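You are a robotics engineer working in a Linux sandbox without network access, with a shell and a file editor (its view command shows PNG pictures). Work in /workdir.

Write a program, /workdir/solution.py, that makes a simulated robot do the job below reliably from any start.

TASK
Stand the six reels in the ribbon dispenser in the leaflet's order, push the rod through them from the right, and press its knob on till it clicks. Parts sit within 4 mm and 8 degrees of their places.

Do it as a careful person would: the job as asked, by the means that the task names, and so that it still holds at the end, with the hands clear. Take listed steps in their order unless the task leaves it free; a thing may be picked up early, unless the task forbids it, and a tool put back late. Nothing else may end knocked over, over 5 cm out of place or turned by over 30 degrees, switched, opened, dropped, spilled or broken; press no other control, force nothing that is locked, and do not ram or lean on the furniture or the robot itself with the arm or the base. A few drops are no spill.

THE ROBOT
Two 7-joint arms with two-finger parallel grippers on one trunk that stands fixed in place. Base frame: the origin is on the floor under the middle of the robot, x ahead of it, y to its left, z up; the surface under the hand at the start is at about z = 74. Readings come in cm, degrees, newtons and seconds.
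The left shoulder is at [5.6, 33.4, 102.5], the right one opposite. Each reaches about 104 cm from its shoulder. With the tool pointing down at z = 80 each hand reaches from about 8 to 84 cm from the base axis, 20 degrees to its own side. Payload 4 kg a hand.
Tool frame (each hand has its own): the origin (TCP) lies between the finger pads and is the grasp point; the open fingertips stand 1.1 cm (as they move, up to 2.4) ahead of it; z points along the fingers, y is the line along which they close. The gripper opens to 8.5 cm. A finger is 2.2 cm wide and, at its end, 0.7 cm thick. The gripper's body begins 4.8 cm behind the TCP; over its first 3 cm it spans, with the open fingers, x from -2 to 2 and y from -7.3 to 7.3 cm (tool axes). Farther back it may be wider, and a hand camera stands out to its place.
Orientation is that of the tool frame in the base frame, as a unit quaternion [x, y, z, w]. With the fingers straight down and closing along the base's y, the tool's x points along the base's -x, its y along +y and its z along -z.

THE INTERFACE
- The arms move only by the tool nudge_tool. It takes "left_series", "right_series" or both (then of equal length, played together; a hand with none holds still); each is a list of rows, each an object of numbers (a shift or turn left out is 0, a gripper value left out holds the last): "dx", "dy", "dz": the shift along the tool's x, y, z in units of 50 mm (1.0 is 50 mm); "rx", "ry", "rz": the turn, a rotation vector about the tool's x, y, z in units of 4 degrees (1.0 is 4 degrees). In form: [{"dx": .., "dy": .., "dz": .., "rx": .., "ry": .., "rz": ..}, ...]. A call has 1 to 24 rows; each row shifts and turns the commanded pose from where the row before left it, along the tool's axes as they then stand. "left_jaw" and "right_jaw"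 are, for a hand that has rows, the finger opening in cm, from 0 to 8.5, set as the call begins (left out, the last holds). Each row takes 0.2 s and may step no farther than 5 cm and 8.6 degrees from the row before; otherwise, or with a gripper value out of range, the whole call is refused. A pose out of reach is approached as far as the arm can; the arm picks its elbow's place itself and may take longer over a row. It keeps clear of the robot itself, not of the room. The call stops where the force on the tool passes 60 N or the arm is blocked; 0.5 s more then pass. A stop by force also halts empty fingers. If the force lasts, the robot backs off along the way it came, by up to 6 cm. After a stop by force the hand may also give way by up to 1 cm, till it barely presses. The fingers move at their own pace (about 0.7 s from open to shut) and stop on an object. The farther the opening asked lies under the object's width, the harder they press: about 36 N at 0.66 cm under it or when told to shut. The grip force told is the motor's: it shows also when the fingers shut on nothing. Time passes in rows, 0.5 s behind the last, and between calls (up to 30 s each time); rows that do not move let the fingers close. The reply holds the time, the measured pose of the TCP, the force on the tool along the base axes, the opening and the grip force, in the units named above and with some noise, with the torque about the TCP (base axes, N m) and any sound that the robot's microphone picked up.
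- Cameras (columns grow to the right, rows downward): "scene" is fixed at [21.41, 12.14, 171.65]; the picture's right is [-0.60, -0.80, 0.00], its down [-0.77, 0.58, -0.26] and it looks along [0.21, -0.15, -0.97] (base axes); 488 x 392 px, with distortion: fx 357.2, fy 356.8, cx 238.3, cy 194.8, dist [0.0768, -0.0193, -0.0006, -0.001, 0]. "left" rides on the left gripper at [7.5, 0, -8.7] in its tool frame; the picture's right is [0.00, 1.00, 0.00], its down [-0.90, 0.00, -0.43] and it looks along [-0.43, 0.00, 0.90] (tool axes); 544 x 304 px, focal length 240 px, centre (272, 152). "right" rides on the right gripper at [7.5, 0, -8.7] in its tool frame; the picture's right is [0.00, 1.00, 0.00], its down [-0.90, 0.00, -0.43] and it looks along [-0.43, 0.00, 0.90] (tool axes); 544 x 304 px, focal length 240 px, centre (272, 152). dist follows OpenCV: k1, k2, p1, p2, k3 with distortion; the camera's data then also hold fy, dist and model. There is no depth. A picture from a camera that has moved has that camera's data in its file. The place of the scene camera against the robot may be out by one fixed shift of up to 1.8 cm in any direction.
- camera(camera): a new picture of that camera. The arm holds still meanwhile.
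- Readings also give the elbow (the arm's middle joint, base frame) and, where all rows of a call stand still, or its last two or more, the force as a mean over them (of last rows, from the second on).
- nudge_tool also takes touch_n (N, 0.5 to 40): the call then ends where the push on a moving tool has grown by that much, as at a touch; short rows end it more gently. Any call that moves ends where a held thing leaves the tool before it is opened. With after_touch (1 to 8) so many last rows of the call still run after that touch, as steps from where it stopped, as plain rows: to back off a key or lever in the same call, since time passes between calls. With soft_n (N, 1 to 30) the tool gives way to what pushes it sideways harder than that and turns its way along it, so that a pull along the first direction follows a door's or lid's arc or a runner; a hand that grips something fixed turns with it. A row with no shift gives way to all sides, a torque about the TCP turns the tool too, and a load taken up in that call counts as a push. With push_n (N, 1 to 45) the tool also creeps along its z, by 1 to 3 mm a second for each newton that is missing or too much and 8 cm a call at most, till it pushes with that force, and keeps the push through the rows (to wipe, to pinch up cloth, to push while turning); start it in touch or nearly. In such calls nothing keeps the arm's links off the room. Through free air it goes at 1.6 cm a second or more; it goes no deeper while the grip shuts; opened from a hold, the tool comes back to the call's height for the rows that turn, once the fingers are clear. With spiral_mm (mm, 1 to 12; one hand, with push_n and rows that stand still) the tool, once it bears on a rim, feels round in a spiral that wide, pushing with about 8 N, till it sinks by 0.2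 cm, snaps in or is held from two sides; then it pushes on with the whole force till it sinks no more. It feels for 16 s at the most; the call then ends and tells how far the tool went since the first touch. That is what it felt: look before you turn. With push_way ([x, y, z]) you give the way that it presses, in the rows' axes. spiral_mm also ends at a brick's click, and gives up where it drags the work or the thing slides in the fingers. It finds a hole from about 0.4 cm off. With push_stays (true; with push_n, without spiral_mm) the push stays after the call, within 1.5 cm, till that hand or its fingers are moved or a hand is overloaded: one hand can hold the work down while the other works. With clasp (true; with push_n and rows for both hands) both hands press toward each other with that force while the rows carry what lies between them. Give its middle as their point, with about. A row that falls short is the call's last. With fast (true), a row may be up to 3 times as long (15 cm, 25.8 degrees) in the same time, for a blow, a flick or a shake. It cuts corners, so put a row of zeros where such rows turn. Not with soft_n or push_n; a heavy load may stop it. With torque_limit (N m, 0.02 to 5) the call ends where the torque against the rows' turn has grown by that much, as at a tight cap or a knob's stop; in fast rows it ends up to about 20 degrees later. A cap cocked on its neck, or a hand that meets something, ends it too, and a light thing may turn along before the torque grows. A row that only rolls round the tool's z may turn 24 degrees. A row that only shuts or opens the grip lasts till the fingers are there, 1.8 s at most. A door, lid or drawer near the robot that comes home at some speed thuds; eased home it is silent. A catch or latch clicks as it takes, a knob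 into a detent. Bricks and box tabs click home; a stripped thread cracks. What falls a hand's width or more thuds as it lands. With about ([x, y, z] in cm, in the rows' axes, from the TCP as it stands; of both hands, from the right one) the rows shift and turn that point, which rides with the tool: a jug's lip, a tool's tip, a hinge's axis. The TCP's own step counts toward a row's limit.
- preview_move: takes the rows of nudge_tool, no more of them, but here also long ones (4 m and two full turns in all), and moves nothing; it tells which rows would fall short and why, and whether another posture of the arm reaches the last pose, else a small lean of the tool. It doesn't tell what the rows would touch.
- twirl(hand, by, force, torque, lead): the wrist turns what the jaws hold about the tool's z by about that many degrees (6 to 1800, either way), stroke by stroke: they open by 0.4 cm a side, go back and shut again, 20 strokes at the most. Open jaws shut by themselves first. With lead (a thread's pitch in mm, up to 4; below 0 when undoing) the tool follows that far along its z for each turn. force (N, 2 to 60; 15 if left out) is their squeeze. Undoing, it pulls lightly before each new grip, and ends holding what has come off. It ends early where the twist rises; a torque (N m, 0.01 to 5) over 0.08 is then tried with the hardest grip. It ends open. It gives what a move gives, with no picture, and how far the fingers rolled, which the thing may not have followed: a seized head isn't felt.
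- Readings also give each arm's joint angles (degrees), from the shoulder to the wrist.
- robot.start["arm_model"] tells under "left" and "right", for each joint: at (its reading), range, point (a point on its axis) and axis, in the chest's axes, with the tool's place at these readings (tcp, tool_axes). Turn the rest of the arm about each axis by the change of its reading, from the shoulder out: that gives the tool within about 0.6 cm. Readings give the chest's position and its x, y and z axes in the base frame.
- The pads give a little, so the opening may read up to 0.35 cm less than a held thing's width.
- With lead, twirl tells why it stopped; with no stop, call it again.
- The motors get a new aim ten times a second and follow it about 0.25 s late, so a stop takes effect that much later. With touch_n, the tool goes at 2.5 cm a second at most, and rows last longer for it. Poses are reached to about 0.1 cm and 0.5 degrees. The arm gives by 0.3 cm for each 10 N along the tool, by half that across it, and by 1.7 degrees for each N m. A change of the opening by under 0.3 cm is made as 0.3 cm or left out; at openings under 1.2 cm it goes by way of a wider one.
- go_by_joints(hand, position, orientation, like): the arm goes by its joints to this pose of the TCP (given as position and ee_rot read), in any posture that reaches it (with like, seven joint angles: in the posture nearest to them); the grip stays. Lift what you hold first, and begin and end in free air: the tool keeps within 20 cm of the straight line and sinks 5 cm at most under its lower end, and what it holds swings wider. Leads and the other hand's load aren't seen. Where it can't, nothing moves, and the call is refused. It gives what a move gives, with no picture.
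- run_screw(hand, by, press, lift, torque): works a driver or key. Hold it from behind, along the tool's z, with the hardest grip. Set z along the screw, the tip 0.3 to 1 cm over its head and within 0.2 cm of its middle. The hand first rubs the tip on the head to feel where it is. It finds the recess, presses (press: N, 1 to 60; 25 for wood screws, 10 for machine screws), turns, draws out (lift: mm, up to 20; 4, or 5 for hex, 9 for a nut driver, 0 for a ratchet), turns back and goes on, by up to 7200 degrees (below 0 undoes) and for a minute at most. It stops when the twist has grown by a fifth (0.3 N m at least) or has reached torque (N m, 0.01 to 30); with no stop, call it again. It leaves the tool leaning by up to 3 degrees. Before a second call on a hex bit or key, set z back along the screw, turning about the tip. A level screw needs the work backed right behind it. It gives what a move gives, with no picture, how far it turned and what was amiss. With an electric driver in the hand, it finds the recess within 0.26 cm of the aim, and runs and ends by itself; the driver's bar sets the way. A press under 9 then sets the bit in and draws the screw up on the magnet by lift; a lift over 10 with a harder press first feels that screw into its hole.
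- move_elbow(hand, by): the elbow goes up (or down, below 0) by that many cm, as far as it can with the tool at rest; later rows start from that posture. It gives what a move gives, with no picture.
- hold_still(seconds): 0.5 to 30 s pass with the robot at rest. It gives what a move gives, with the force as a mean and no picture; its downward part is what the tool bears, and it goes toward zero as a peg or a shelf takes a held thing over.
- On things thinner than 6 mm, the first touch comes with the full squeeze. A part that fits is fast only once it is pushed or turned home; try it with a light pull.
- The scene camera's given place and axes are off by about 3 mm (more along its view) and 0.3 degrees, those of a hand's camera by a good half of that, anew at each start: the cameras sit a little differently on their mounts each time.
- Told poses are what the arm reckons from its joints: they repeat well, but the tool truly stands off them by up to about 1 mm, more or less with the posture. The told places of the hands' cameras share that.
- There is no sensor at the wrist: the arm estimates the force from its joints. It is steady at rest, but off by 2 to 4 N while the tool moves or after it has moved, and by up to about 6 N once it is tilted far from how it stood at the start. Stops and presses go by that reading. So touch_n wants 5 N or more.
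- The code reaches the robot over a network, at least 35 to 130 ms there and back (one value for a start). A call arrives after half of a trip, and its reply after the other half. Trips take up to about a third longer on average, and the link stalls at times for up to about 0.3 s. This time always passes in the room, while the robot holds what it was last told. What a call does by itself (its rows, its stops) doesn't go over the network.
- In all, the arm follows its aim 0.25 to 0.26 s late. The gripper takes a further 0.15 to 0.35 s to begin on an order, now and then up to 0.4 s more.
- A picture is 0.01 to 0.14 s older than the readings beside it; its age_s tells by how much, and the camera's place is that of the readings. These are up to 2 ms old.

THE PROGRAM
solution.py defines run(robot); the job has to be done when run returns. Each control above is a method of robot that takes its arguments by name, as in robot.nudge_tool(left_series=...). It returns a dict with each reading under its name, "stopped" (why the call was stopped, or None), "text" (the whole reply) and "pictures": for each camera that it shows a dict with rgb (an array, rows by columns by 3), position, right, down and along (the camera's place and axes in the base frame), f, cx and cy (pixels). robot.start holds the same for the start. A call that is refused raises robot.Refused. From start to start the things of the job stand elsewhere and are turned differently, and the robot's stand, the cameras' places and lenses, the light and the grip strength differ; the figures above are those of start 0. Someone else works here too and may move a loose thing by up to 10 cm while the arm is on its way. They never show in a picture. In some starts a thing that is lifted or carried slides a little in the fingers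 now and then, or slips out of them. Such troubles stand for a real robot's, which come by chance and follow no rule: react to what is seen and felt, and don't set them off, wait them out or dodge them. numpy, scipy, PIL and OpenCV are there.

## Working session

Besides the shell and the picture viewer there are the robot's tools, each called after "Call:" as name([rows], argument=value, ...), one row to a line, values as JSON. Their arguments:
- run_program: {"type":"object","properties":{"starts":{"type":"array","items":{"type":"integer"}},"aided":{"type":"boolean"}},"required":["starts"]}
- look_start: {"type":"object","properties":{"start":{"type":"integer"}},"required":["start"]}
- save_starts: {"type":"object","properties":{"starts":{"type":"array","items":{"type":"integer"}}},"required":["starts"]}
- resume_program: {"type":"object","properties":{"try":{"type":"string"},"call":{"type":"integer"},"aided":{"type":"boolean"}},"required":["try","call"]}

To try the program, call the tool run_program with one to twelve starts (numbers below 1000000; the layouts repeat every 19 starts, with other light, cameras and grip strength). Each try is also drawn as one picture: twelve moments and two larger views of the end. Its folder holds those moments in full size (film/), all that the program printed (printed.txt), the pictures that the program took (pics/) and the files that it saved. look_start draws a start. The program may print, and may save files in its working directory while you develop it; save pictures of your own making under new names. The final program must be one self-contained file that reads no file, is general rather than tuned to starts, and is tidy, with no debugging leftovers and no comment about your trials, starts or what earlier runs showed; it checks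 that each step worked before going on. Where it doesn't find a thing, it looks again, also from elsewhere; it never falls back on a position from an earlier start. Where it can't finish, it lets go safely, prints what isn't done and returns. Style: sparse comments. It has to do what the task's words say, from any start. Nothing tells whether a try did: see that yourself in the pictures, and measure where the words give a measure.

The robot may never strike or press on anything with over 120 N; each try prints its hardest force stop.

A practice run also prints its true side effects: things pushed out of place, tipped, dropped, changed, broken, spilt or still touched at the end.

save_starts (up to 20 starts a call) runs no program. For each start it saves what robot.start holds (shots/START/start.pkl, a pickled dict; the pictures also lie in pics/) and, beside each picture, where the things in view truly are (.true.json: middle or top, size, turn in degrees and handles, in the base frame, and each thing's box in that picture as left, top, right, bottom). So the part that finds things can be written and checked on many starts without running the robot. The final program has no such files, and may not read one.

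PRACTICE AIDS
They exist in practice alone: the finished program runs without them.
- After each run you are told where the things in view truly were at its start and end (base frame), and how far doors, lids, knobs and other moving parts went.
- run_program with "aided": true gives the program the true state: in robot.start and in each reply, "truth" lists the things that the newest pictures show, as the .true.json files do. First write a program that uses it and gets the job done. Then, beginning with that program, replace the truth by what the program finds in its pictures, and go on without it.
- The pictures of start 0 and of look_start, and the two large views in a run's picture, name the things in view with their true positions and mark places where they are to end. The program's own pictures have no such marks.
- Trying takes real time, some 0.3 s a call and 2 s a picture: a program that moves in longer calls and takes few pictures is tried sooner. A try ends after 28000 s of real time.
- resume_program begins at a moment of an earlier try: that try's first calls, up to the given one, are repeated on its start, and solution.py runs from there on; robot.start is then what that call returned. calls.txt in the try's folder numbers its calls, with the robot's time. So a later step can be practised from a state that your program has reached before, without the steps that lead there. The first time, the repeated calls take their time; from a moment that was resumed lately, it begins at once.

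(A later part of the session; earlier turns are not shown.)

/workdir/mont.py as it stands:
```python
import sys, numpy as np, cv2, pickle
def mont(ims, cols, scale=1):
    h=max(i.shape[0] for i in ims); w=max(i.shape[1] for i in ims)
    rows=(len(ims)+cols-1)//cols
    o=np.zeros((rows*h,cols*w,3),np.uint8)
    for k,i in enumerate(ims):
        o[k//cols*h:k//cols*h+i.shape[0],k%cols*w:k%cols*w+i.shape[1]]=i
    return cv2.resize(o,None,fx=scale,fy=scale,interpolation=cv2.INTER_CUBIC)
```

View /workdir/pics/m1.png

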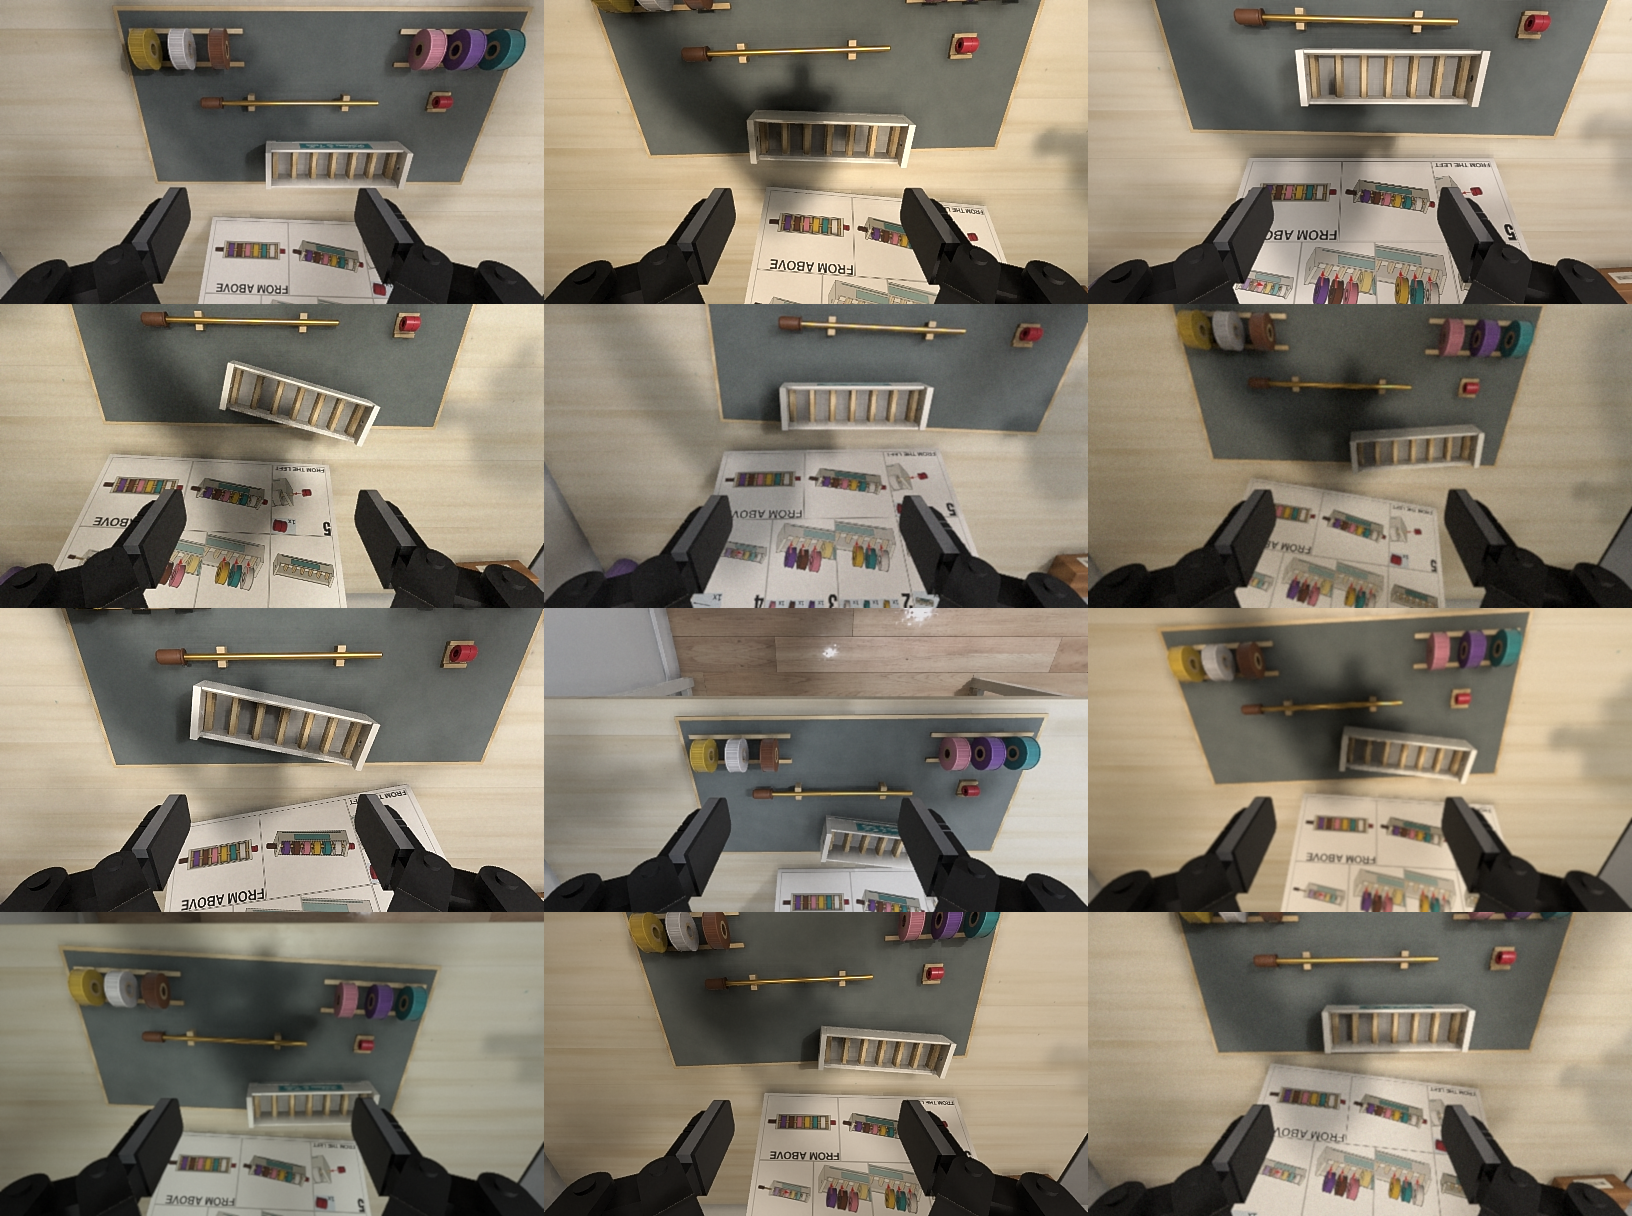

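View /workdir/pics/m2.png

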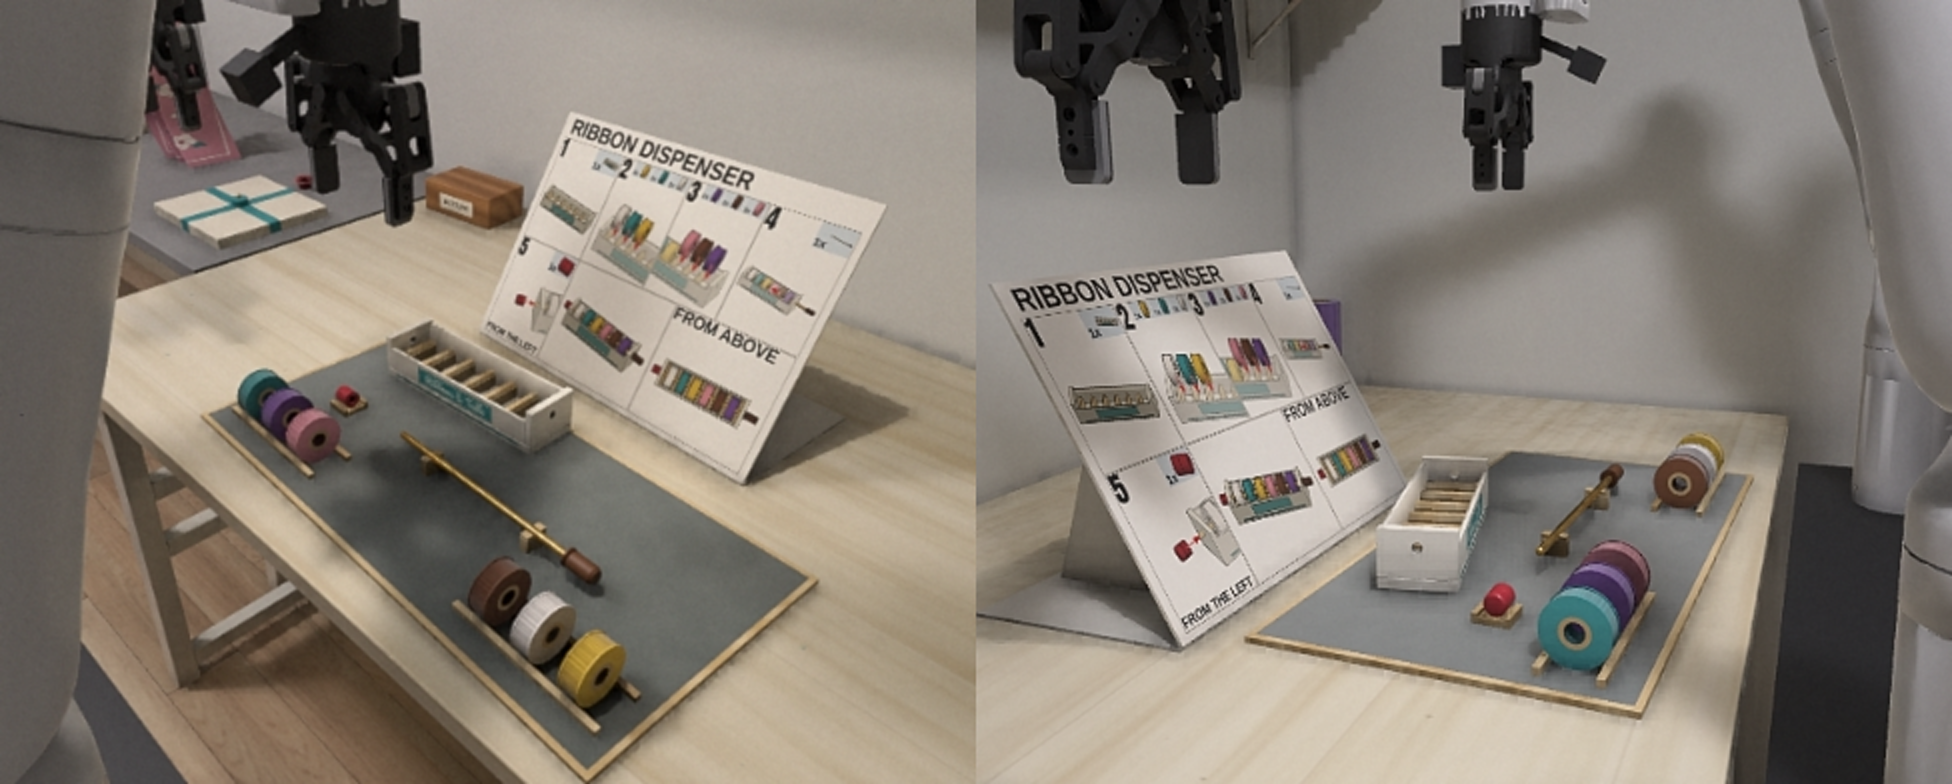

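```bash
cd /workdir; python3 -c "
import json,pickle,numpy as np
for i in range(7,19):
    T={}
    for c in ['scene','left','right']:
        for t in json.load(open(f'shots/{i}/pics/000_{c}.true.json'))['things']: T[t['name']]=t
    b=T['reel project board']
    d=np.array(T['teal tulle reel']['centre'])-np.array(T['yellow satin reel']['centre'])
    a=np.arctan2(d[1],d[0])-np.pi/2
    R=np.array([[np.cos(a),np.sin(a)],[-np.sin(a),np.cos(a)]])
    rel=lambda n: (R@(np.array(T[n]['centre'][:2])-b['centre'][:2])).round(1) if n in T else None
    print(i,'board',b['centre'],round(np.degrees(a),1),'disp',T['ribbon dispenser']['centre'][:2],rel('ribbon dispenser'),T['ribbon dispenser']['yaw'],'leaf',rel('dispenser leaflet'),T.get('dispenser leaflet',{}).get('yaw'),'rod',rel('dispenser rod'),'knob',rel('rod knob'))
"
cat > base.py <<'E'
import numpy as np
from scipy.spatial.transform import Rotation as Rot
DOWN=np.array([[-1.,0,0],[0,1,0],[0,0,-1]])
def rz(a): return Rot.from_euler('z',a,degrees=True).as_matrix()
def ry(a): return Rot.from_euler('y',a,degrees=True).as_matrix()
def rx(a): return Rot.from_euler('x',a,degrees=True).as_matrix()
class B:
    def __init__(s,robot): s.r=robot; s.s=robot.start
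    def pose(s,h): return np.array(s.s[h+'_position'],float),Rot.from_quat(s.s[h+'_ee_rot']).as_matrix()
    def rows(s,h,p,R=None,step=4.5):
        p0,R0=s.pose(h)
        if R is None: R=R0
        rv=Rot.from_matrix(R0.T@R).as_rotvec()
        n=int(max(1,np.ceil(np.linalg.norm(p-p0)/step),np.ceil(np.degrees(np.linalg.norm(rv))/8)))
        out=[];Rc=R0
        for i in range(n):
            d=Rc.T@(p-p0)/n/5; w=np.degrees(rv)/n/4
            out.append(dict(zip(['dx','dy','dz','rx','ry','rz'],map(float,[*d,*w]))))
            Rc=Rc@Rot.from_rotvec(rv/n).as_matrix()
        return out
    def go(s,h,p,R=None,jaw=None,step=4.5,**k):
        p=np.array(p,float)
        rows=s.rows(h,p,R,step)
        while rows:
            a={h+'_series':rows[:24]}; rows=rows[24:]
            if jaw is not None: a[h+'_jaw']=jaw
            s.s=s.r.nudge_tool(**a,**k)
            if s.s['stopped']: print('STOP',s.s['stopped']); break
        q,Q=s.pose(h)
        print(h,'at',q,'err',(q-p).round(2),'rot',None if R is None else np.degrees(Rot.from_matrix(Q@R.T).as_rotvec()).round(2),'F',s.s[h+'_force'],'open',s.s[h+'_opening'],s.s[h+'_grasp_force'],list(s.s.get('pictures',{})))
    def cam(s,c):
        r=s.r.camera(camera=c); return r
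    def look(s,h,target,R,dist):
        al=R@np.array([-0.431,0,0.9024]); c=np.array(target)-al*dist
        s.go(h,c-R@np.array([7.5,0,-8.7]),R); return s.cam(h)
E
cat base.py > solution.py; cat >> solution.py <<'E'
def run(robot):
    b=B(robot)
    print([ (k) for k in robot.start])
    T={t['name']:t for t in robot.start['truth']}
    D=np.array(T['ribbon dispenser']['centre']); L=np.array(T['dispenser leaflet']['centre'])
    b.go('right',[45,-15,105],DOWN)
    print(b.s['text'])
    r=b.look('right',L,ry(-25)@DOWN,30); print(r['text']); print(r.keys())
    b.look('right',D,ry(25)@DOWN,20)
    b.look('right',D,DOWN,19)
    b.go('right',D+[-5,-15,20],DOWN)
    b.look('right',D+[0,-11,0],rz(90)@ry(-25)@DOWN,19)
    b.go('right',D+[-5,-15,20],DOWN)
    b.look('right',T['dispenser rod']['centre']+np.array([0,-10,0]),DOWN,16)
    b.go('right',D+[-10,-15,20],DOWN)
    b.look('right',T['white tulle reel']['centre'],DOWN,18)
    b.go('right',[45,-30,105],DOWN)
    K=np.array(T['rod knob']['centre'])
    b.go('left',K+[0,0,20],DOWN)
    b.look('left',K,DOWN,15.5)
    b.go('left',K+[0,0,20],DOWN)
    b.look('left',K,rz(60)@DOWN,16)
    b.go('left',K+[0,10,20],DOWN)
    b.look('left',D+[0,11,0],rz(-90)@ry(-25)@DOWN,19)
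    b.cam('scene')
E
```

```text
7 board [65.8, -17.3, 75.3] 0.6 disp [75.5, -11.7] [9.8 5.5] -99.0 leaf None None rod [-1.5 -4.4] knob [-1.6 20. ]
8 board [48.5, -10.4, 75.3] 2.6 disp [56.1, 0.0] [ 8.1 10. ] 83.0 leaf [29.6  8.6] -94.0 rod [-1.5 -4.4] knob [-1.6 20. ]
9 board [52.8, -16.2, 75.3] -3.0 disp [63.7, -5.4] [10.3 11.4] -89.0 leaf None None rod [-1.6 -4.4] knob [-1.6 20. ]
10 board [43.1, -11.0, 75.3] 2.5 disp [54.3, 1.4] [11.7 11.9] 86.0 leaf [32.7  8.2] -92.0 rod [-1.6 -4.4] knob [-1.6 20. ]
11 board [37.5, -16.1, 75.3] 0.6 disp [46.5, -12.5] [9.  3.5] -89.0 leaf [29.4 -0.5] -98.0 rod [-1.5 -4.4] knob [-1.7 20. ]
12 board [48.0, -12.9, 75.3] -1.5 disp [57.1, -9.7] [9.  3.4] -91.0 leaf [32.8  6.4] -107.0 rod [-1.6 -4.4] knob [-1.7 20. ]
13 board [37.5, -8.0, 75.3] -3.0 disp [47.1, -2.2] [9.3 6.3] -79.0 leaf [28.2 12.3] -92.0 rod [-1.6 -4.5] knob [-1.6 20. ]
14 board [47.0, -14.7, 75.3] 0.2 disp [56.0, -11.2] [9.  3.5] -90.0 leaf [32.1  5.9] -95.0 rod [-1.5 -4.4] knob [-1.6 20.1]
15 board [37.7, -16.9, 75.3] -2.6 disp [48.5, -13.7] [10.6  3.7] -104.0 leaf [32.2  8.8] -81.0 rod [-1.6 -4.5] knob [-1.7 20. ]
16 board [54.1, -13.8, 75.3] -0.8 disp [61.9, -2.2] [ 7.6 11.7] -108.0 leaf None None rod [-1.5 -4.3] knob [-1.6 20.1]
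17 board [37.0, -17.0, 75.3] -3.4 disp [47.1, -8.7] [9.6 8.9] 108.0 leaf [33.4 10.1] -79.0 rod [-1.6 -4.4] knob [-1.7 20. ]
18 board [51.3, -18.7, 75.3] -2.5 disp [63.6, -10.9] [11.9  8.3] -90.0 leaf [33.6  4. ] -91.0 rod [-1.5 -4.5] knob [-1.7 20. ]
```

Call:
run_program(starts=[1], aided=true)

```text
start 1: the program ran to its end; ended at 32 s after 27 calls; force stops 0; side effects: none; picture: runs/002_start1/film.png
truly, at the start (base frame, cm): ribbon dispenser middle [51.8, -5.6, 77.3], turned 88.0 degrees; white tulle reel middle [32.1, -27.3, 77.3], turned 2.0 degrees; teal tulle reel middle [30.9, 17.5, 77.3], turned 2.0 degrees; yellow satin reel middle [32.2, -32.5, 77.3], turned 2.0 degrees; pink lace reel middle [31.1, 7.1, 77.3], turned 2.0 degrees; brown velvet reel middle [31.9, -22.1, 77.3], turned 2.0 degrees; purple satin reel middle [31.0, 12.3, 77.3], turned 2.0 degrees; dispenser rod middle [39.4, -11.7, 76.6], turned -178.0 degrees; rod knob middle [38.7, 12.8, 76.2], turned 161.0 degrees; reel project board middle [40.9, -7.2, 75.3], turned -88.0 degrees; dispenser leaflet middle [74.3, 3.0, 87.3], turned -96.0 degrees
truly, at the end (base frame, cm): ribbon dispenser middle [51.8, -5.6, 77.3], turned 88.0 degrees; white tulle reel middle [32.1, -27.3, 77.3], turned 2.0 degrees; teal tulle reel middle [30.9, 17.5, 77.3], turned 2.0 degrees; yellow satin reel middle [32.2, -32.5, 77.3], turned 2.0 degrees; pink lace reel middle [31.1, 7.1, 77.3], turned 2.0 degrees; brown velvet reel middle [31.9, -22.1, 77.3], turned 2.0 degrees; purple satin reel middle [31.0, 12.3, 77.3], turned 2.0 degrees; dispenser rod middle [39.4, -11.7, 76.6], turned -178.0 degrees; rod knob middle [38.7, 12.8, 76.2], turned 161.0 degrees; reel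 project board middle [40.9, -7.2, 75.3], turned -88.0 degrees; dispenser leaflet middle [74.3, 3.0, 87.3], turned -96.0 degrees
, 0.0, -0.4]
left_ft_torque: [-0.04, 0.05, -0.02]
left_opening: 8.53
left_grasp_force: 0.1
left_joint angles: [-16.9, 13.8, -28.4, 84.3, 6.5, 83.6, 168.6]
left_elbow: [15.1, 36.4, 143.4]
right_position: [44.95, -14.99, 105.05]
right_ee_rot: [0.0, 1.0, 0.002, 0.001]
right_force: [0.7, 0.0, 1.2]
right_ft_torque: [0.01, 0.15, 0.12]
right_opening: 8.53
right_grasp_force: 0.1
right_joint angles: [8.0, 18.5, -23.1, 85.1, 7.1, 77.7, 148.5]
right_elbow: [18.99, -31.79, 142.5]
right joints allow a turn about the tool's z of: [360.0, -30.0]
chest position: [0.01, -0.02, 102.48]
chest axes: [[1.0, 0.0, 0.0], [0.0, 1.0, 0.0], [0.0, 0.0, 1.0]]
right at [ 61.69   2.99 101.43] err [ 0.08 -0.01 -0.23] rot [-0.31  0.51 -0.19] F [-0.9, -0.3, 0.1] open 8.53 0.0 []
taken
dict_keys(['stopped', 'text', 'taken', 'truth', 'pictures'])
right at [54.85 -5.56 86.32] err [0.11 0.04 0.07] rot [ 0.16 -0.4   0.2 ] F [0.2, -0.3, -0.5] open 8.53 0.0 []
right at [51.14 -5.68 85.74] err [ 0.03 -0.08 -0.01] rot [0. 0. 0.] F [0.1, -0.3, 1.4] open 8.53 0.1 []
right at [ 46.7  -20.58  97.28] err [-0.1   0.02 -0.02] rot [0. 0. 0.] F [0.9, 0.4, -1.4] open 8.53 0.1 []
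right at [ 50.76 -20.78  87.51] err [-1.04  0.01  2.85] rot [ -4.43   4.57 -19.85] F [-0.7, -1.0, 0.8] open 8.53 0.0 []
right at [ 46.77 -20.57  97.25] err [-0.03  0.03 -0.05] rot [-0.23 -0.23 -0.11] F [-0.4, -1.9, 0.0] open 8.53 0.0 []
right at [ 39.93 -21.6   82.33] err [-0.07  0.1  -0.01] rot [-0.11 -0.23  0.  ] F [2.0, -0.1, 0.7] open 8.53 0.0 []
right at [ 41.91 -20.68  97.32] err [ 0.11 -0.08  0.02] rot [0.34 0.11 0.11] F [-1.4, 0.1, 0.4] open 8.53 0.0 []
right at [ 31.75 -27.32  84.82] err [-0.09 -0.02 -0.02] rot [0.23 0.11 0.11] F [0.7, 0.1, 2.7] open 8.53 0.0 []
right at [ 45.07 -29.92 105.05] err [0.07 0.08 0.05] rot [-0.11  0.34  0.11] F [-0.4, 0.5, -0.8] open 8.53 0.0 []
left at [38.66 12.78 96.12] err [-0.04 -0.02 -0.08] rot [ 0.11  0.   -0.11] F [1.6, 1.8, 2.9] open 8.53 0.0 []
left at [39.43 12.86 81.49] err [-0.09  0.06  0.  ] rot [0.   0.23 0.  ] F [2.6, 1.0, 1.4] open 8.53 0.1 []
left at [38.72 12.82 96.23] err [0.02 0.02 0.03] rot [-0.11 -0.23  0.  ] F [0.2, 1.4, 0.4] open 8.53 0.0 []
left at [39.05 13.27 81.94] err [ 0.05 -0.05  0.  ] rot [-0.06  0.1   0.26] F [0.3, -0.2, 0.2] open 8.53 0.1 []
left at [38.65 22.9  96.21] err [-0.05  0.1   0.01] rot [-0.23 -0.34 -0.46] F [-0.6, -0.1, 0.3] open 8.53 0.0 []
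left at [49.99 11.6  86.24] err [-1.81  2.01  1.58] rot [ 3.07  3.01 13.22] F [0.2, 1.9, 1.4] open 8.53 0.1 []
```

```bash
cd /workdir; ls runs/002_start1 runs/002_start1/pics; head -30 runs/002_start1/calls.txt | cut -c1-200; python3 -c "
from mont import *
import glob
fs=sorted(glob.glob('runs/002_start1/pics/*.png'))
print(fs)
fs=[f for f in fs if '/000_' not in f]
ims=[cv2.imread(f) for f in fs]
cv2.imwrite('pics/m1.png',mont(ims[:4],2,1.8))
cv2.imwrite('pics/m2.png',mont(ims[4:9],2,1.6))
"
```

```text
runs/002_start1:
calls.txt
film
film.png
pics
printed.txt
solution.py

runs/002_start1/pics:
000_left.json
000_left.png
000_right.json
000_right.png
000_scene.json
000_scene.png
003_right.json
003_right.png
005_right.json
005_right.png
008_right.json
008_right.png
012_right.json
012_right.png
015_right.json
015_right.png
019_right.json
019_right.png
024_left.json
024_left.png
027_left.json
027_left.png
032_left.json
032_left.png
033_scene.json
033_scene.png
1 1.0 s nudge_tool
2 2.7 s nudge_tool
3 2.8 s camera
4 4.9 s nudge_tool
5 4.9 s camera
6 6.3 s nudge_tool
7 6.3 s camera
8 8.1 s nudge_tool
9 11.4 s nudge_tool
10 11.4 s camera
11 13.8 s nudge_tool
12 15.3 s nudge_tool
13 15.3 s camera
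14 16.7 s nudge_tool
15 18.2 s nudge_tool
16 18.3 s camera
17 20.1 s nudge_tool
18 21.8 s nudge_tool
19 23.1 s nudge_tool
20 23.2 s camera
21 24.6 s nudge_tool
22 26.7 s nudge_tool
23 26.8 s camera
24 28.9 s nudge_tool
25 32.2 s nudge_tool
26 32.3 s camera
27 32.4 s camera
['runs/002_start1/pics/000_left.png', 'runs/002_start1/pics/000_right.png', 'runs/002_start1/pics/000_scene.png', 'runs/002_start1/pics/003_right.png', 'runs/002_start1/pics/005_right.png', 'runs/002_start1/pics/008_right.png', 'runs/002_start1/pics/012_right.png', 'runs/002_start1/pics/015_right.png', 'runs/002_start1/pics/019_right.png', 'runs/002_start1/pics/024_left.png', 'runs/002_start1/pics/027_left.png', 'runs/002_start1/pics/032_left.png', 'runs/002_start1/pics/033_scene.png']
```

View /workdir/pics/m1.png

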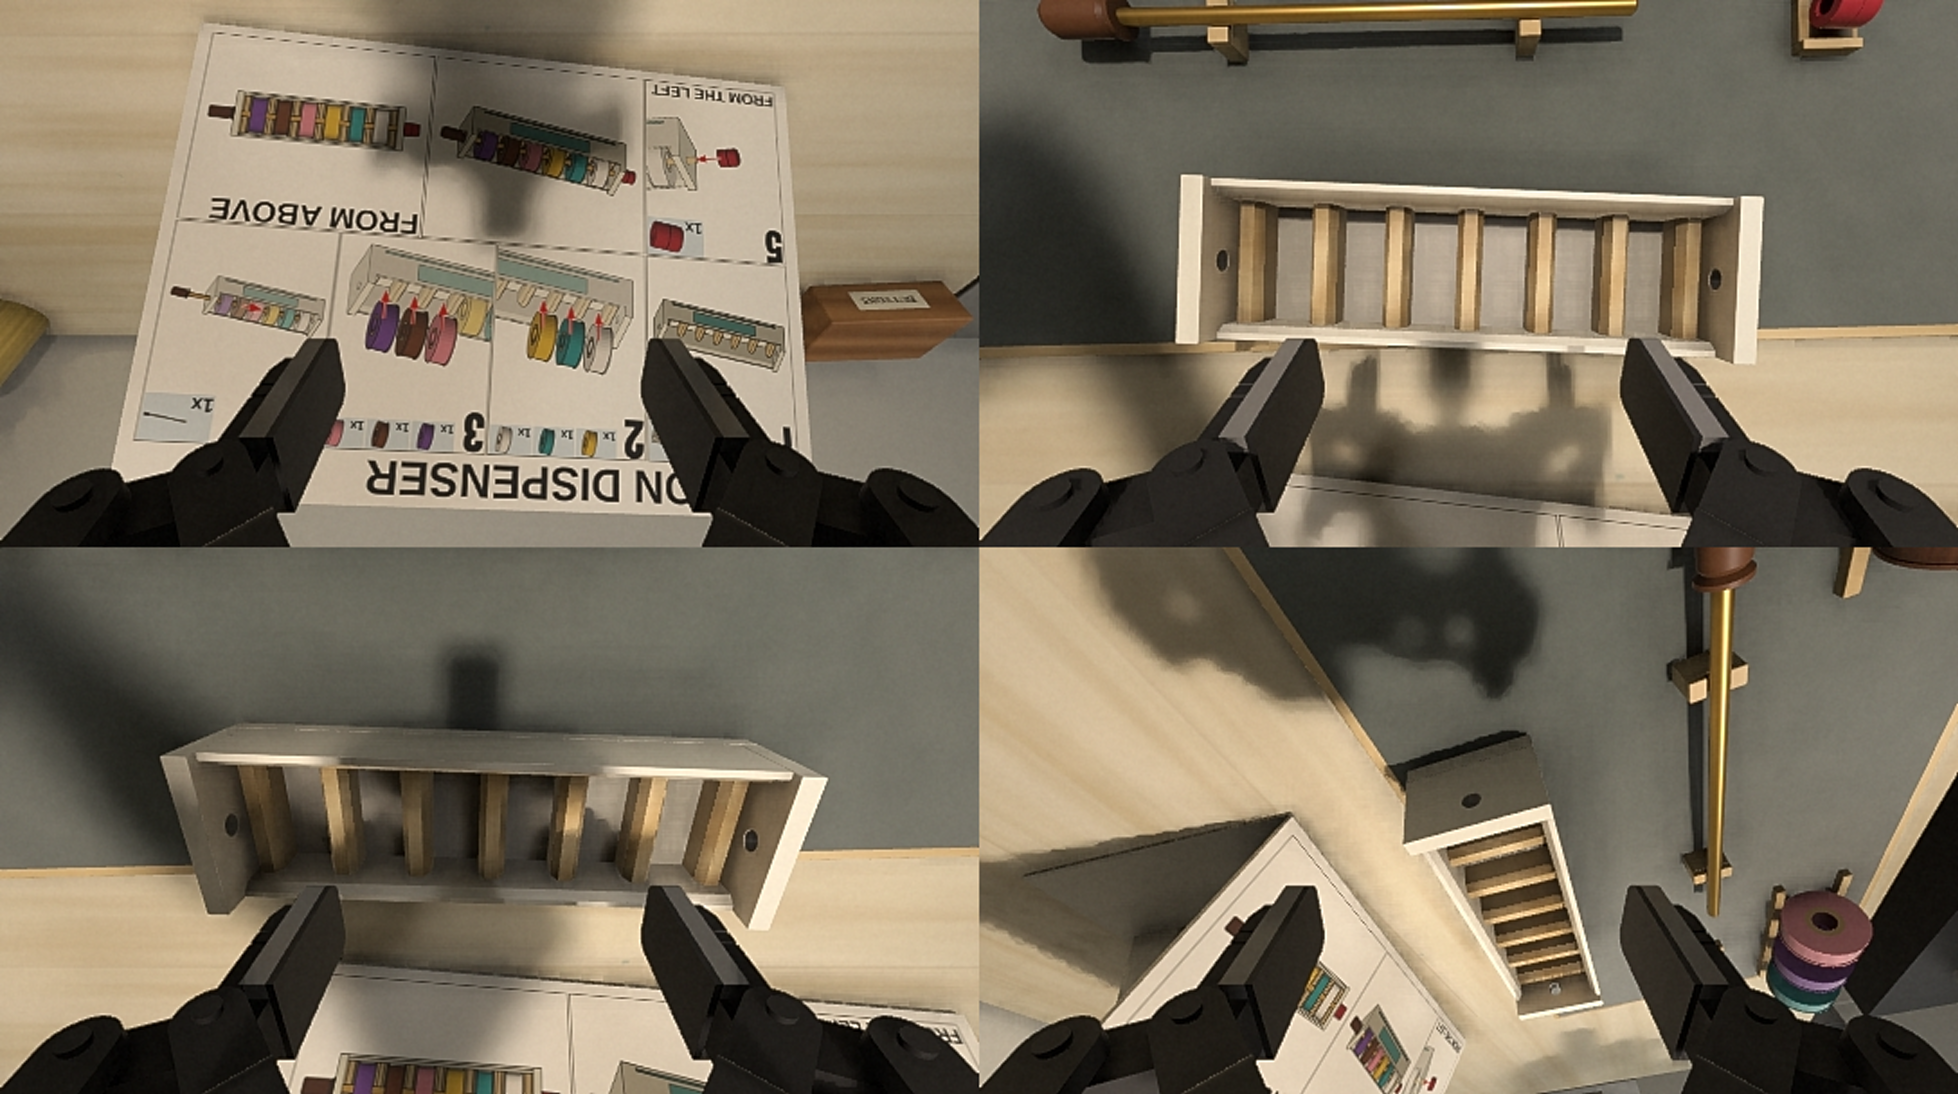

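View /workdir/pics/m2.png

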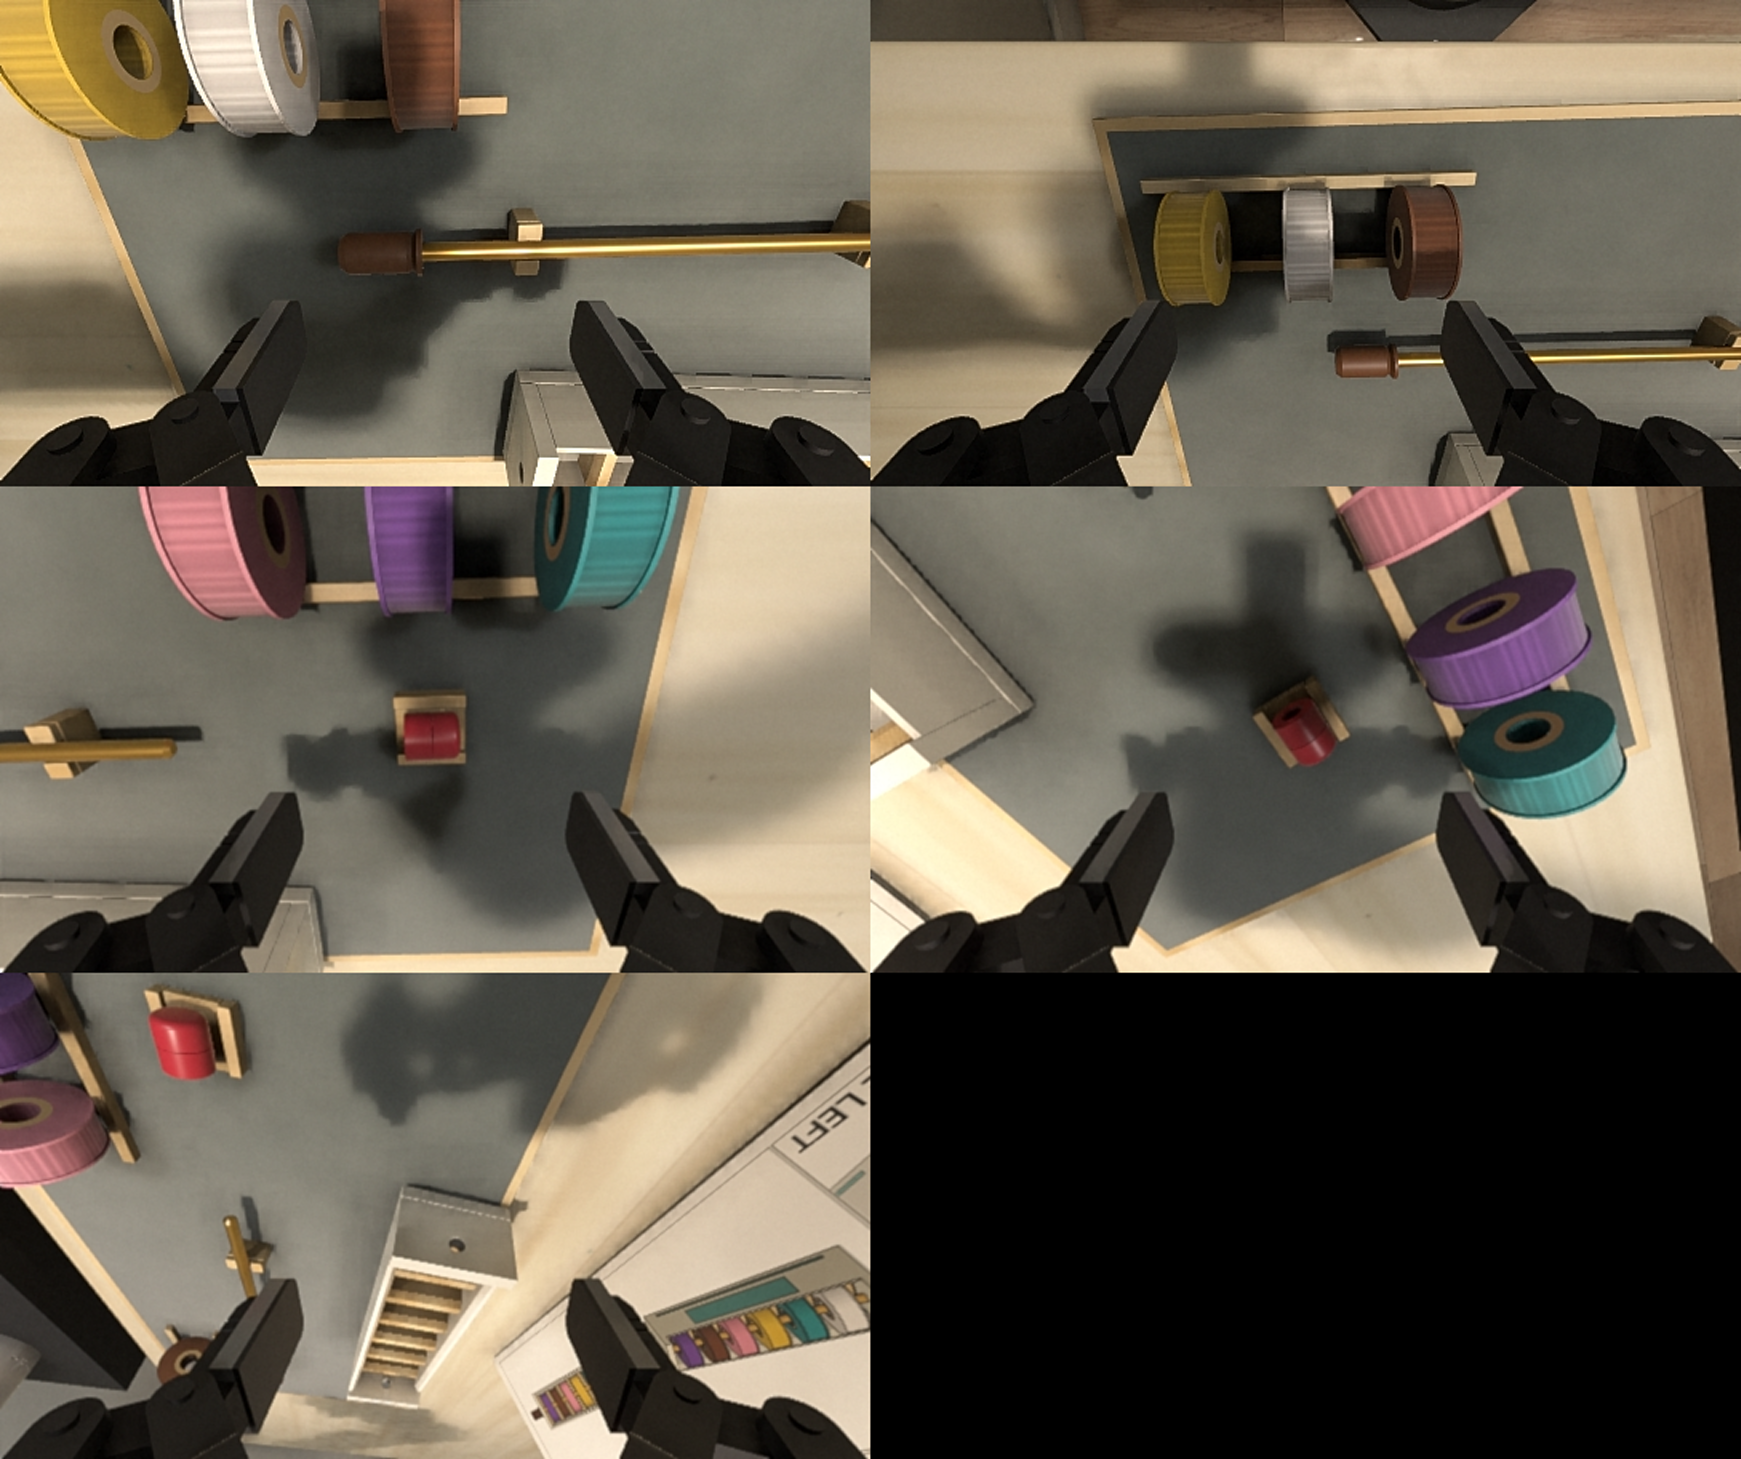

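View /workdir/runs/002_start1/film.png

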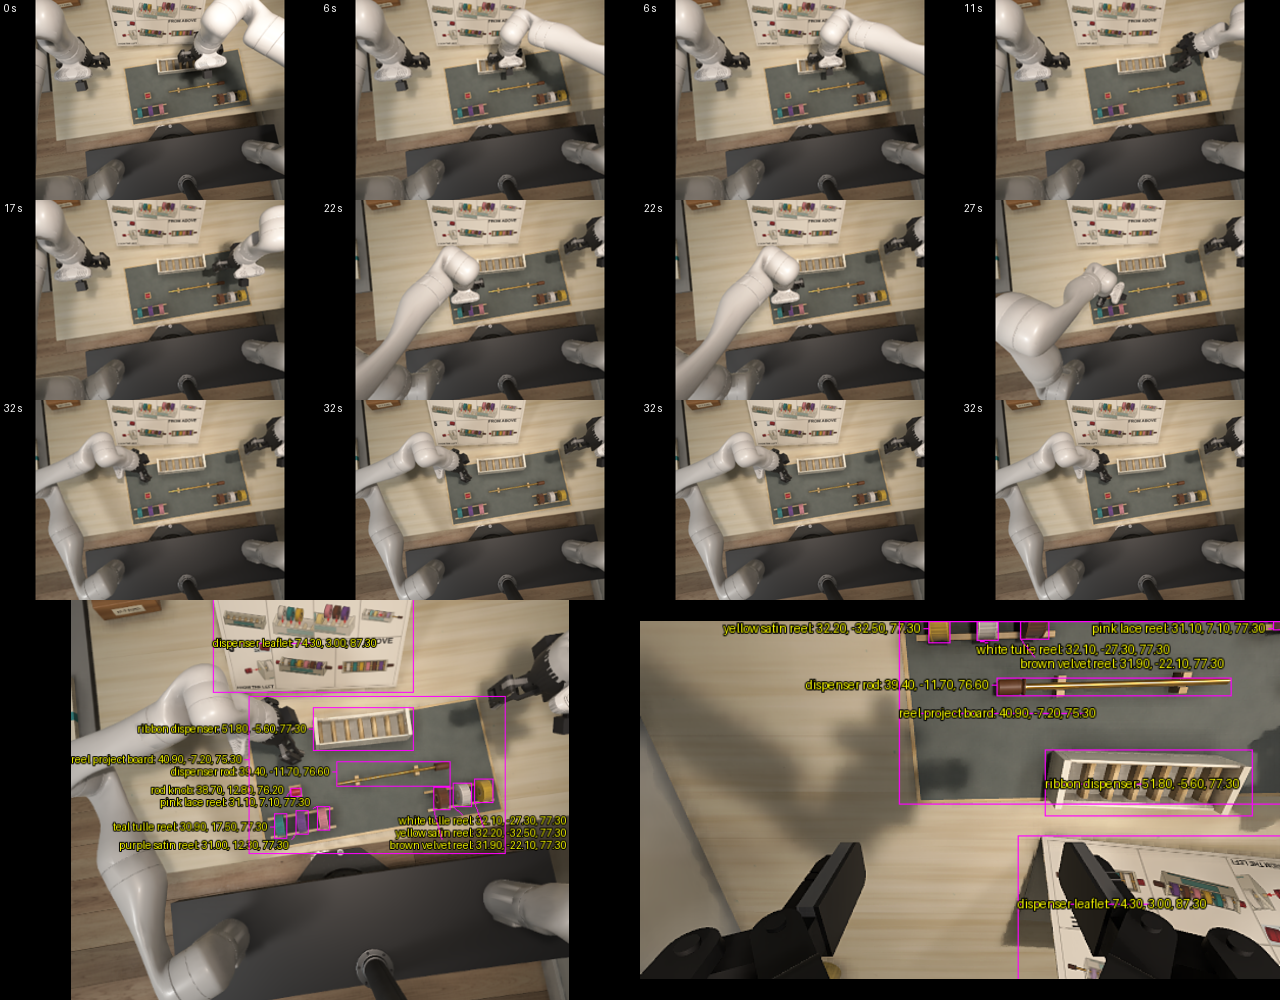

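```bash
cd /workdir; cat > base.py <<'E'
import numpy as np
from scipy.spatial.transform import Rotation as Rot
DOWN=np.array([[-1.,0,0],[0,1,0],[0,0,-1]])
def rz(a): return Rot.from_euler('z',a,degrees=True).as_matrix()
def ry(a): return Rot.from_euler('y',a,degrees=True).as_matrix()
def rx(a): return Rot.from_euler('x',a,degrees=True).as_matrix()
def ori(yaw,tilt=0): return rz(yaw)@ry(tilt)@DOWN
class B:
    def __init__(s,robot): s.r=robot; s.s=robot.start; s.T={}; s.upd(s.s)
    def upd(s,r):
        for t in r.get('truth',[]) or []: s.T[t['name']]=t
    def pose(s,h): return np.array(s.s[h+'_position'],float),Rot.from_quat(s.s[h+'_ee_rot']).as_matrix()
    def ang(s,h):
        R=s.pose(h)[1]; yaw=np.degrees(np.arctan2(-R[0,1],R[1,1]))
        c=-135 if h=='right' else 135
        yaw=(yaw-c+180)%360-180+c
        z=rz(-yaw)@R[:,2]
        return yaw,np.degrees(np.arctan2(-z[0],-z[2]))
    def rows(s,h,p,yaw,tilt,step=4.5):
        p0,R0=s.pose(h); y0,t0=s.ang(h)
        n=int(max(1,np.ceil(np.linalg.norm(p-p0)/step),np.ceil(np.hypot(yaw-y0,tilt-t0)/7.5)))
        out=[];Rc=R0
        for i in range(1,n+1):
            Rn=ori(y0+(yaw-y0)*i/n,t0+(tilt-t0)*i/n)
            d=Rc.T@(p-p0)/n/5; w=np.degrees(Rot.from_matrix(Rc.T@Rn).as_rotvec())/4
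            out.append(dict(zip(['dx','dy','dz','rx','ry','rz'],map(float,[*d,*w]))))
            Rc=Rn
        return out
    def go(s,h,p,yaw=None,tilt=0,jaw=None,step=4.5,**k):
        p=np.array(p,float)
        if yaw is None: yaw=s.ang(h)[0]
        rows=s.rows(h,p,yaw,tilt,step)
        while rows:
            a={h+'_series':rows[:24]}; rows=rows[24:]
            if jaw is not None: a[h+'_jaw']=jaw
            s.s=s.r.nudge_tool(**a,**k)
            if s.s['stopped']: print('STOP',s.s['stopped']); break
        s.show(h,p,ori(yaw,tilt))
    def show(s,h,p=None,R=None):
        q,Q=s.pose(h)
        snd=[l for l in s.s['text'].split('\n') if not l.startswith(('left','right','chest','time'))]
        print(h,'at',q,'err',None if p is None else (q-p).round(2),'rot',None if R is None else np.degrees(Rot.from_matrix(Q@R.T).as_rotvec()).round(2),'F',s.s[h+'_force'],'open',s.s[h+'_opening'],s.s[h+'_grasp_force'],'j7',s.s[h+'_joint angles'][6],snd)
    def jaw(s,h,w):
        s.s=s.r.nudge_tool(**{h+'_series':[{}],h+'_jaw':w}); s.show(h)
    def still(s,h,t=1):
        s.s=s.r.hold_still(seconds=t); s.show(h); print('   torque',s.s[h+'_ft_torque'])
    def cam(s,c):
        r=s.r.camera(camera=c); s.upd(r); return r
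    def look(s,h,target,yaw,tilt,dist):
        R=ori(yaw,tilt)
        al=R@np.array([-0.431,0,0.9024]); c=np.array(target)-al*dist
        s.go(h,c-R@np.array([7.5,0,-8.7]),yaw,tilt); return s.cam(h)
E
cat base.py > solution.py; cat >> solution.py <<'E'
def run(robot):
    b=B(robot); T=b.T
    D=np.array(T['ribbon dispenser']['centre'])
    h='right'
    b.look(h,D,0,25,21)
    for i in range(3): b.s=robot.nudge_tool(right_series=[{}]); b.show(h)
    for i in range(3): b.s=robot.nudge_tool(right_series=[{'dy':0.01}]); b.show(h)
    for i in range(3): b.go(h,[54,-5,88],0,25)
    b.look(h,D,0,-10,22)
    b.look(h,D,-45,10,23)
    b.look(h,D,-90,20,23)
    b.look(h,D+[0,11.7,1],-90,-10,19)
    b.look(h,D,-135,10,23)
    b.look(h,D,-180,10,23)
    b.look(h,D,-180,0,21)
    b.look(h,D,-225,10,23)
    b.look(h,D,-270,10,23)
    b.look(h,D+[0,-11.7,1],-270,-10,19)
    b.look(h,D+[0,-11.7,1],-270,-30,17)
    b.go(h,D+[-3,0,15],-270,0)
    b.go(h,D+[0,0,8],-272,0)
    b.still(h)
    b.go(h,D+[0,0,0.8],-272,0,step=2,touch_n=10)
    b.cam(h)
    b.jaw(h,6.0)
    b.cam(h)
    b.go(h,D+[0,0,9],-272,0,step=2)
    b.still(h)
    b.go(h,D+[-6,0,10],-272,0,step=2)
    b.go(h,D+[-6,0,10],-90,0,step=2)
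    b.go(h,D+[-1,0,9],-90,0,step=2)
    b.go(h,D+[-1,0,0.7],-90,0,step=1,touch_n=10)
    b.jaw(h,8.5)
    b.go(h,D+[-1,0,12],-90,0,step=2)
    b.look(h,D,0,0,22)
    b.cam('scene')
E
```

```text
(no output)
```

Call:
run_program(starts=[1], aided=true)

```text
start 1: the program ran to its end; ended at 59 s after 52 calls; force stops 0; side effects: none; picture: runs/003_start1/film.png
truly, at the start (base frame, cm): ribbon dispenser middle [51.8, -5.6, 77.3], turned 88.0 degrees; white tulle reel middle [32.1, -27.3, 77.3], turned 2.0 degrees; teal tulle reel middle [30.9, 17.5, 77.3], turned 2.0 degrees; yellow satin reel middle [32.2, -32.5, 77.3], turned 2.0 degrees; pink lace reel middle [31.1, 7.1, 77.3], turned 2.0 degrees; brown velvet reel middle [31.9, -22.1, 77.3], turned 2.0 degrees; purple satin reel middle [31.0, 12.3, 77.3], turned 2.0 degrees; dispenser rod middle [39.4, -11.7, 76.6], turned -178.0 degrees; rod knob middle [38.7, 12.8, 76.2], turned 161.0 degrees; reel project board middle [40.9, -7.2, 75.3], turned -88.0 degrees; dispenser leaflet middle [74.3, 3.0, 87.3], turned -96.0 degrees
truly, at the end (base frame, cm): ribbon dispenser middle [50.9, -5.5, 77.3], turned -90.0 degrees; white tulle reel middle [32.1, -27.3, 77.3], turned 2.0 degrees; teal tulle reel middle [30.9, 17.5, 77.3], turned 2.0 degrees; yellow satin reel middle [32.2, -32.5, 77.3], turned 2.0 degrees; pink lace reel middle [31.1, 7.1, 77.3], turned 2.0 degrees; brown velvet reel middle [31.9, -22.1, 77.3], turned 2.0 degrees; purple satin reel middle [31.0, 12.3, 77.3], turned 2.0 degrees; dispenser rod middle [39.4, -11.7, 76.6], turned -178.0 degrees; rod knob middle [38.7, 12.8, 76.2], turned 161.0 degrees; reel project board middle [40.9, -7.2, 75.3],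 turned -88.0 degrees; dispenser leaflet middle [74.3, 3.0, 87.3], turned -96.0 degrees
]
right at [52.01 -5.46 89.53] err [ 0.01 -0.06 -0.06] rot [0.45 0.   0.02] F [-0.8, 1.8, 2.2] open 8.53 0.1 j7 25.2 []
right at [52.07 -5.56 89.61] err [-0.01  0.04  0.02] rot [-0.24  0.13  0.09] F [0.1, 0.0, 1.2] open 8.53 0.1 j7 -21.1 []
right at [53.44 -5.59 87.62] err [0.09 0.01 0.07] rot [ 0.11 -0.11  0.23] F [-1.1, -0.7, 1.2] open 8.53 0.1 j7 -16.7 []
right at [51.99 -5.79 89.52] err [-0.01  0.01 -0.07] rot [ 0.08  0.02 -0.35] F [-1.1, 0.0, -0.7] open 8.53 0.1 j7 -63.1 []
right at [51.8  -5.9  89.59] err [ 0.   -0.02 -0.  ] rot [-0.06 -0.01 -0.08] F [-0.3, -0.1, 1.1] open 8.53 0.1 j7 -101.1 []
right at [ 51.79 -19.36  86.54] err [-0.01  0.09  0.04] rot [-0.02  0.05  0.41] F [-1.4, -0.3, 1.1] open 8.53 0.2 j7 -66.6 []
right at [ 51.77 -20.48  84.12] err [-0.03 -0.01 -0.02] rot [-0.16 -0.31 -0.08] F [-1.2, 1.1, 0.6] open 8.53 0.0 j7 -41.7 []
right at [48.9  -5.66 92.39] err [ 0.1  -0.06  0.09] rot [-0.08  0.08 -0.32] F [-0.8, -0.1, 0.0] open 8.53 0.1 j7 -90.8 []
right at [51.82 -5.6  85.23] err [ 0.02  0.   -0.07] rot [0.17 0.32 0.06] F [-1.1, -1.0, 0.7] open 8.53 0.0 j7 -88.9 []
right at [51.78 -5.6  85.28] err None rot None F [-0.6, -1.0, -0.2] open 8.53 0.1 j7 -88.8 []
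   torque [0.25, -0.15, 0.13]
right at [51.78 -5.58 78.1 ] err [-0.02  0.02  0.  ] rot [0.16 0.16 0.06] F [-0.4, 0.1, 2.2] open 8.53 0.0 j7 -85.0 []
right at [51.76 -5.58 78.12] err None rot None F [-0.7, -0.2, 3.8] open 6.8 30.9 j7 -85.0 []
right at [51.78 -5.55 86.35] err [-0.02  0.05  0.05] rot [-0.33 -0.16  0.06] F [-0.5, -0.2, -4.8] open 6.8 30.3 j7 -90.0 []
right at [51.79 -5.57 86.28] err None rot None F [-0.7, -0.2, -4.6] open 6.8 30.7 j7 -90.0 []
   torque [-0.02, -0.29, 0.01]
right at [45.76 -5.6  87.25] err [-0.04  0.   -0.05] rot [-0.24 -0.08  0.06] F [1.0, 0.5, -2.4] open 6.8 30.4 j7 -90.4 []
right at [45.81 -5.62 87.34] err [ 0.01 -0.02  0.04] rot [ 0.16 -0.16  0.32] F [0.0, 0.4, -2.8] open 6.8 30.5 j7 62.9 []
right at [50.74 -5.62 86.19] err [-0.06 -0.02 -0.11] rot [ 0.16  0.32 -0.32] F [-0.6, 0.5, -0.5] open 6.8 30.4 j7 66.1 []
right at [50.9  -5.59 78.13] err [0.1  0.01 0.13] rot [ 0.08 -0.24  0.16] F [-0.7, 0.4, 2.1] open 6.8 31.1 j7 68.1 []
right at [50.89 -5.56 78.04] err None rot None F [0.1, 0.8, 1.5] open 8.53 0.0 j7 68.1 []
right at [50.71 -5.63 89.33] err [-0.09 -0.03  0.03] rot [ 0.16 -0.32  0.16] F [-1.0, 1.0, 0.2] open 8.53 0.1 j7 65.4 []
right at [49.89 -5.56 88.52] err [0.07 0.04 0.07] rot [-0.23  0.34  0.  ] F [0.2, -0.9, 1.0] open 8.53 0.1 j7 142.1 []
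```

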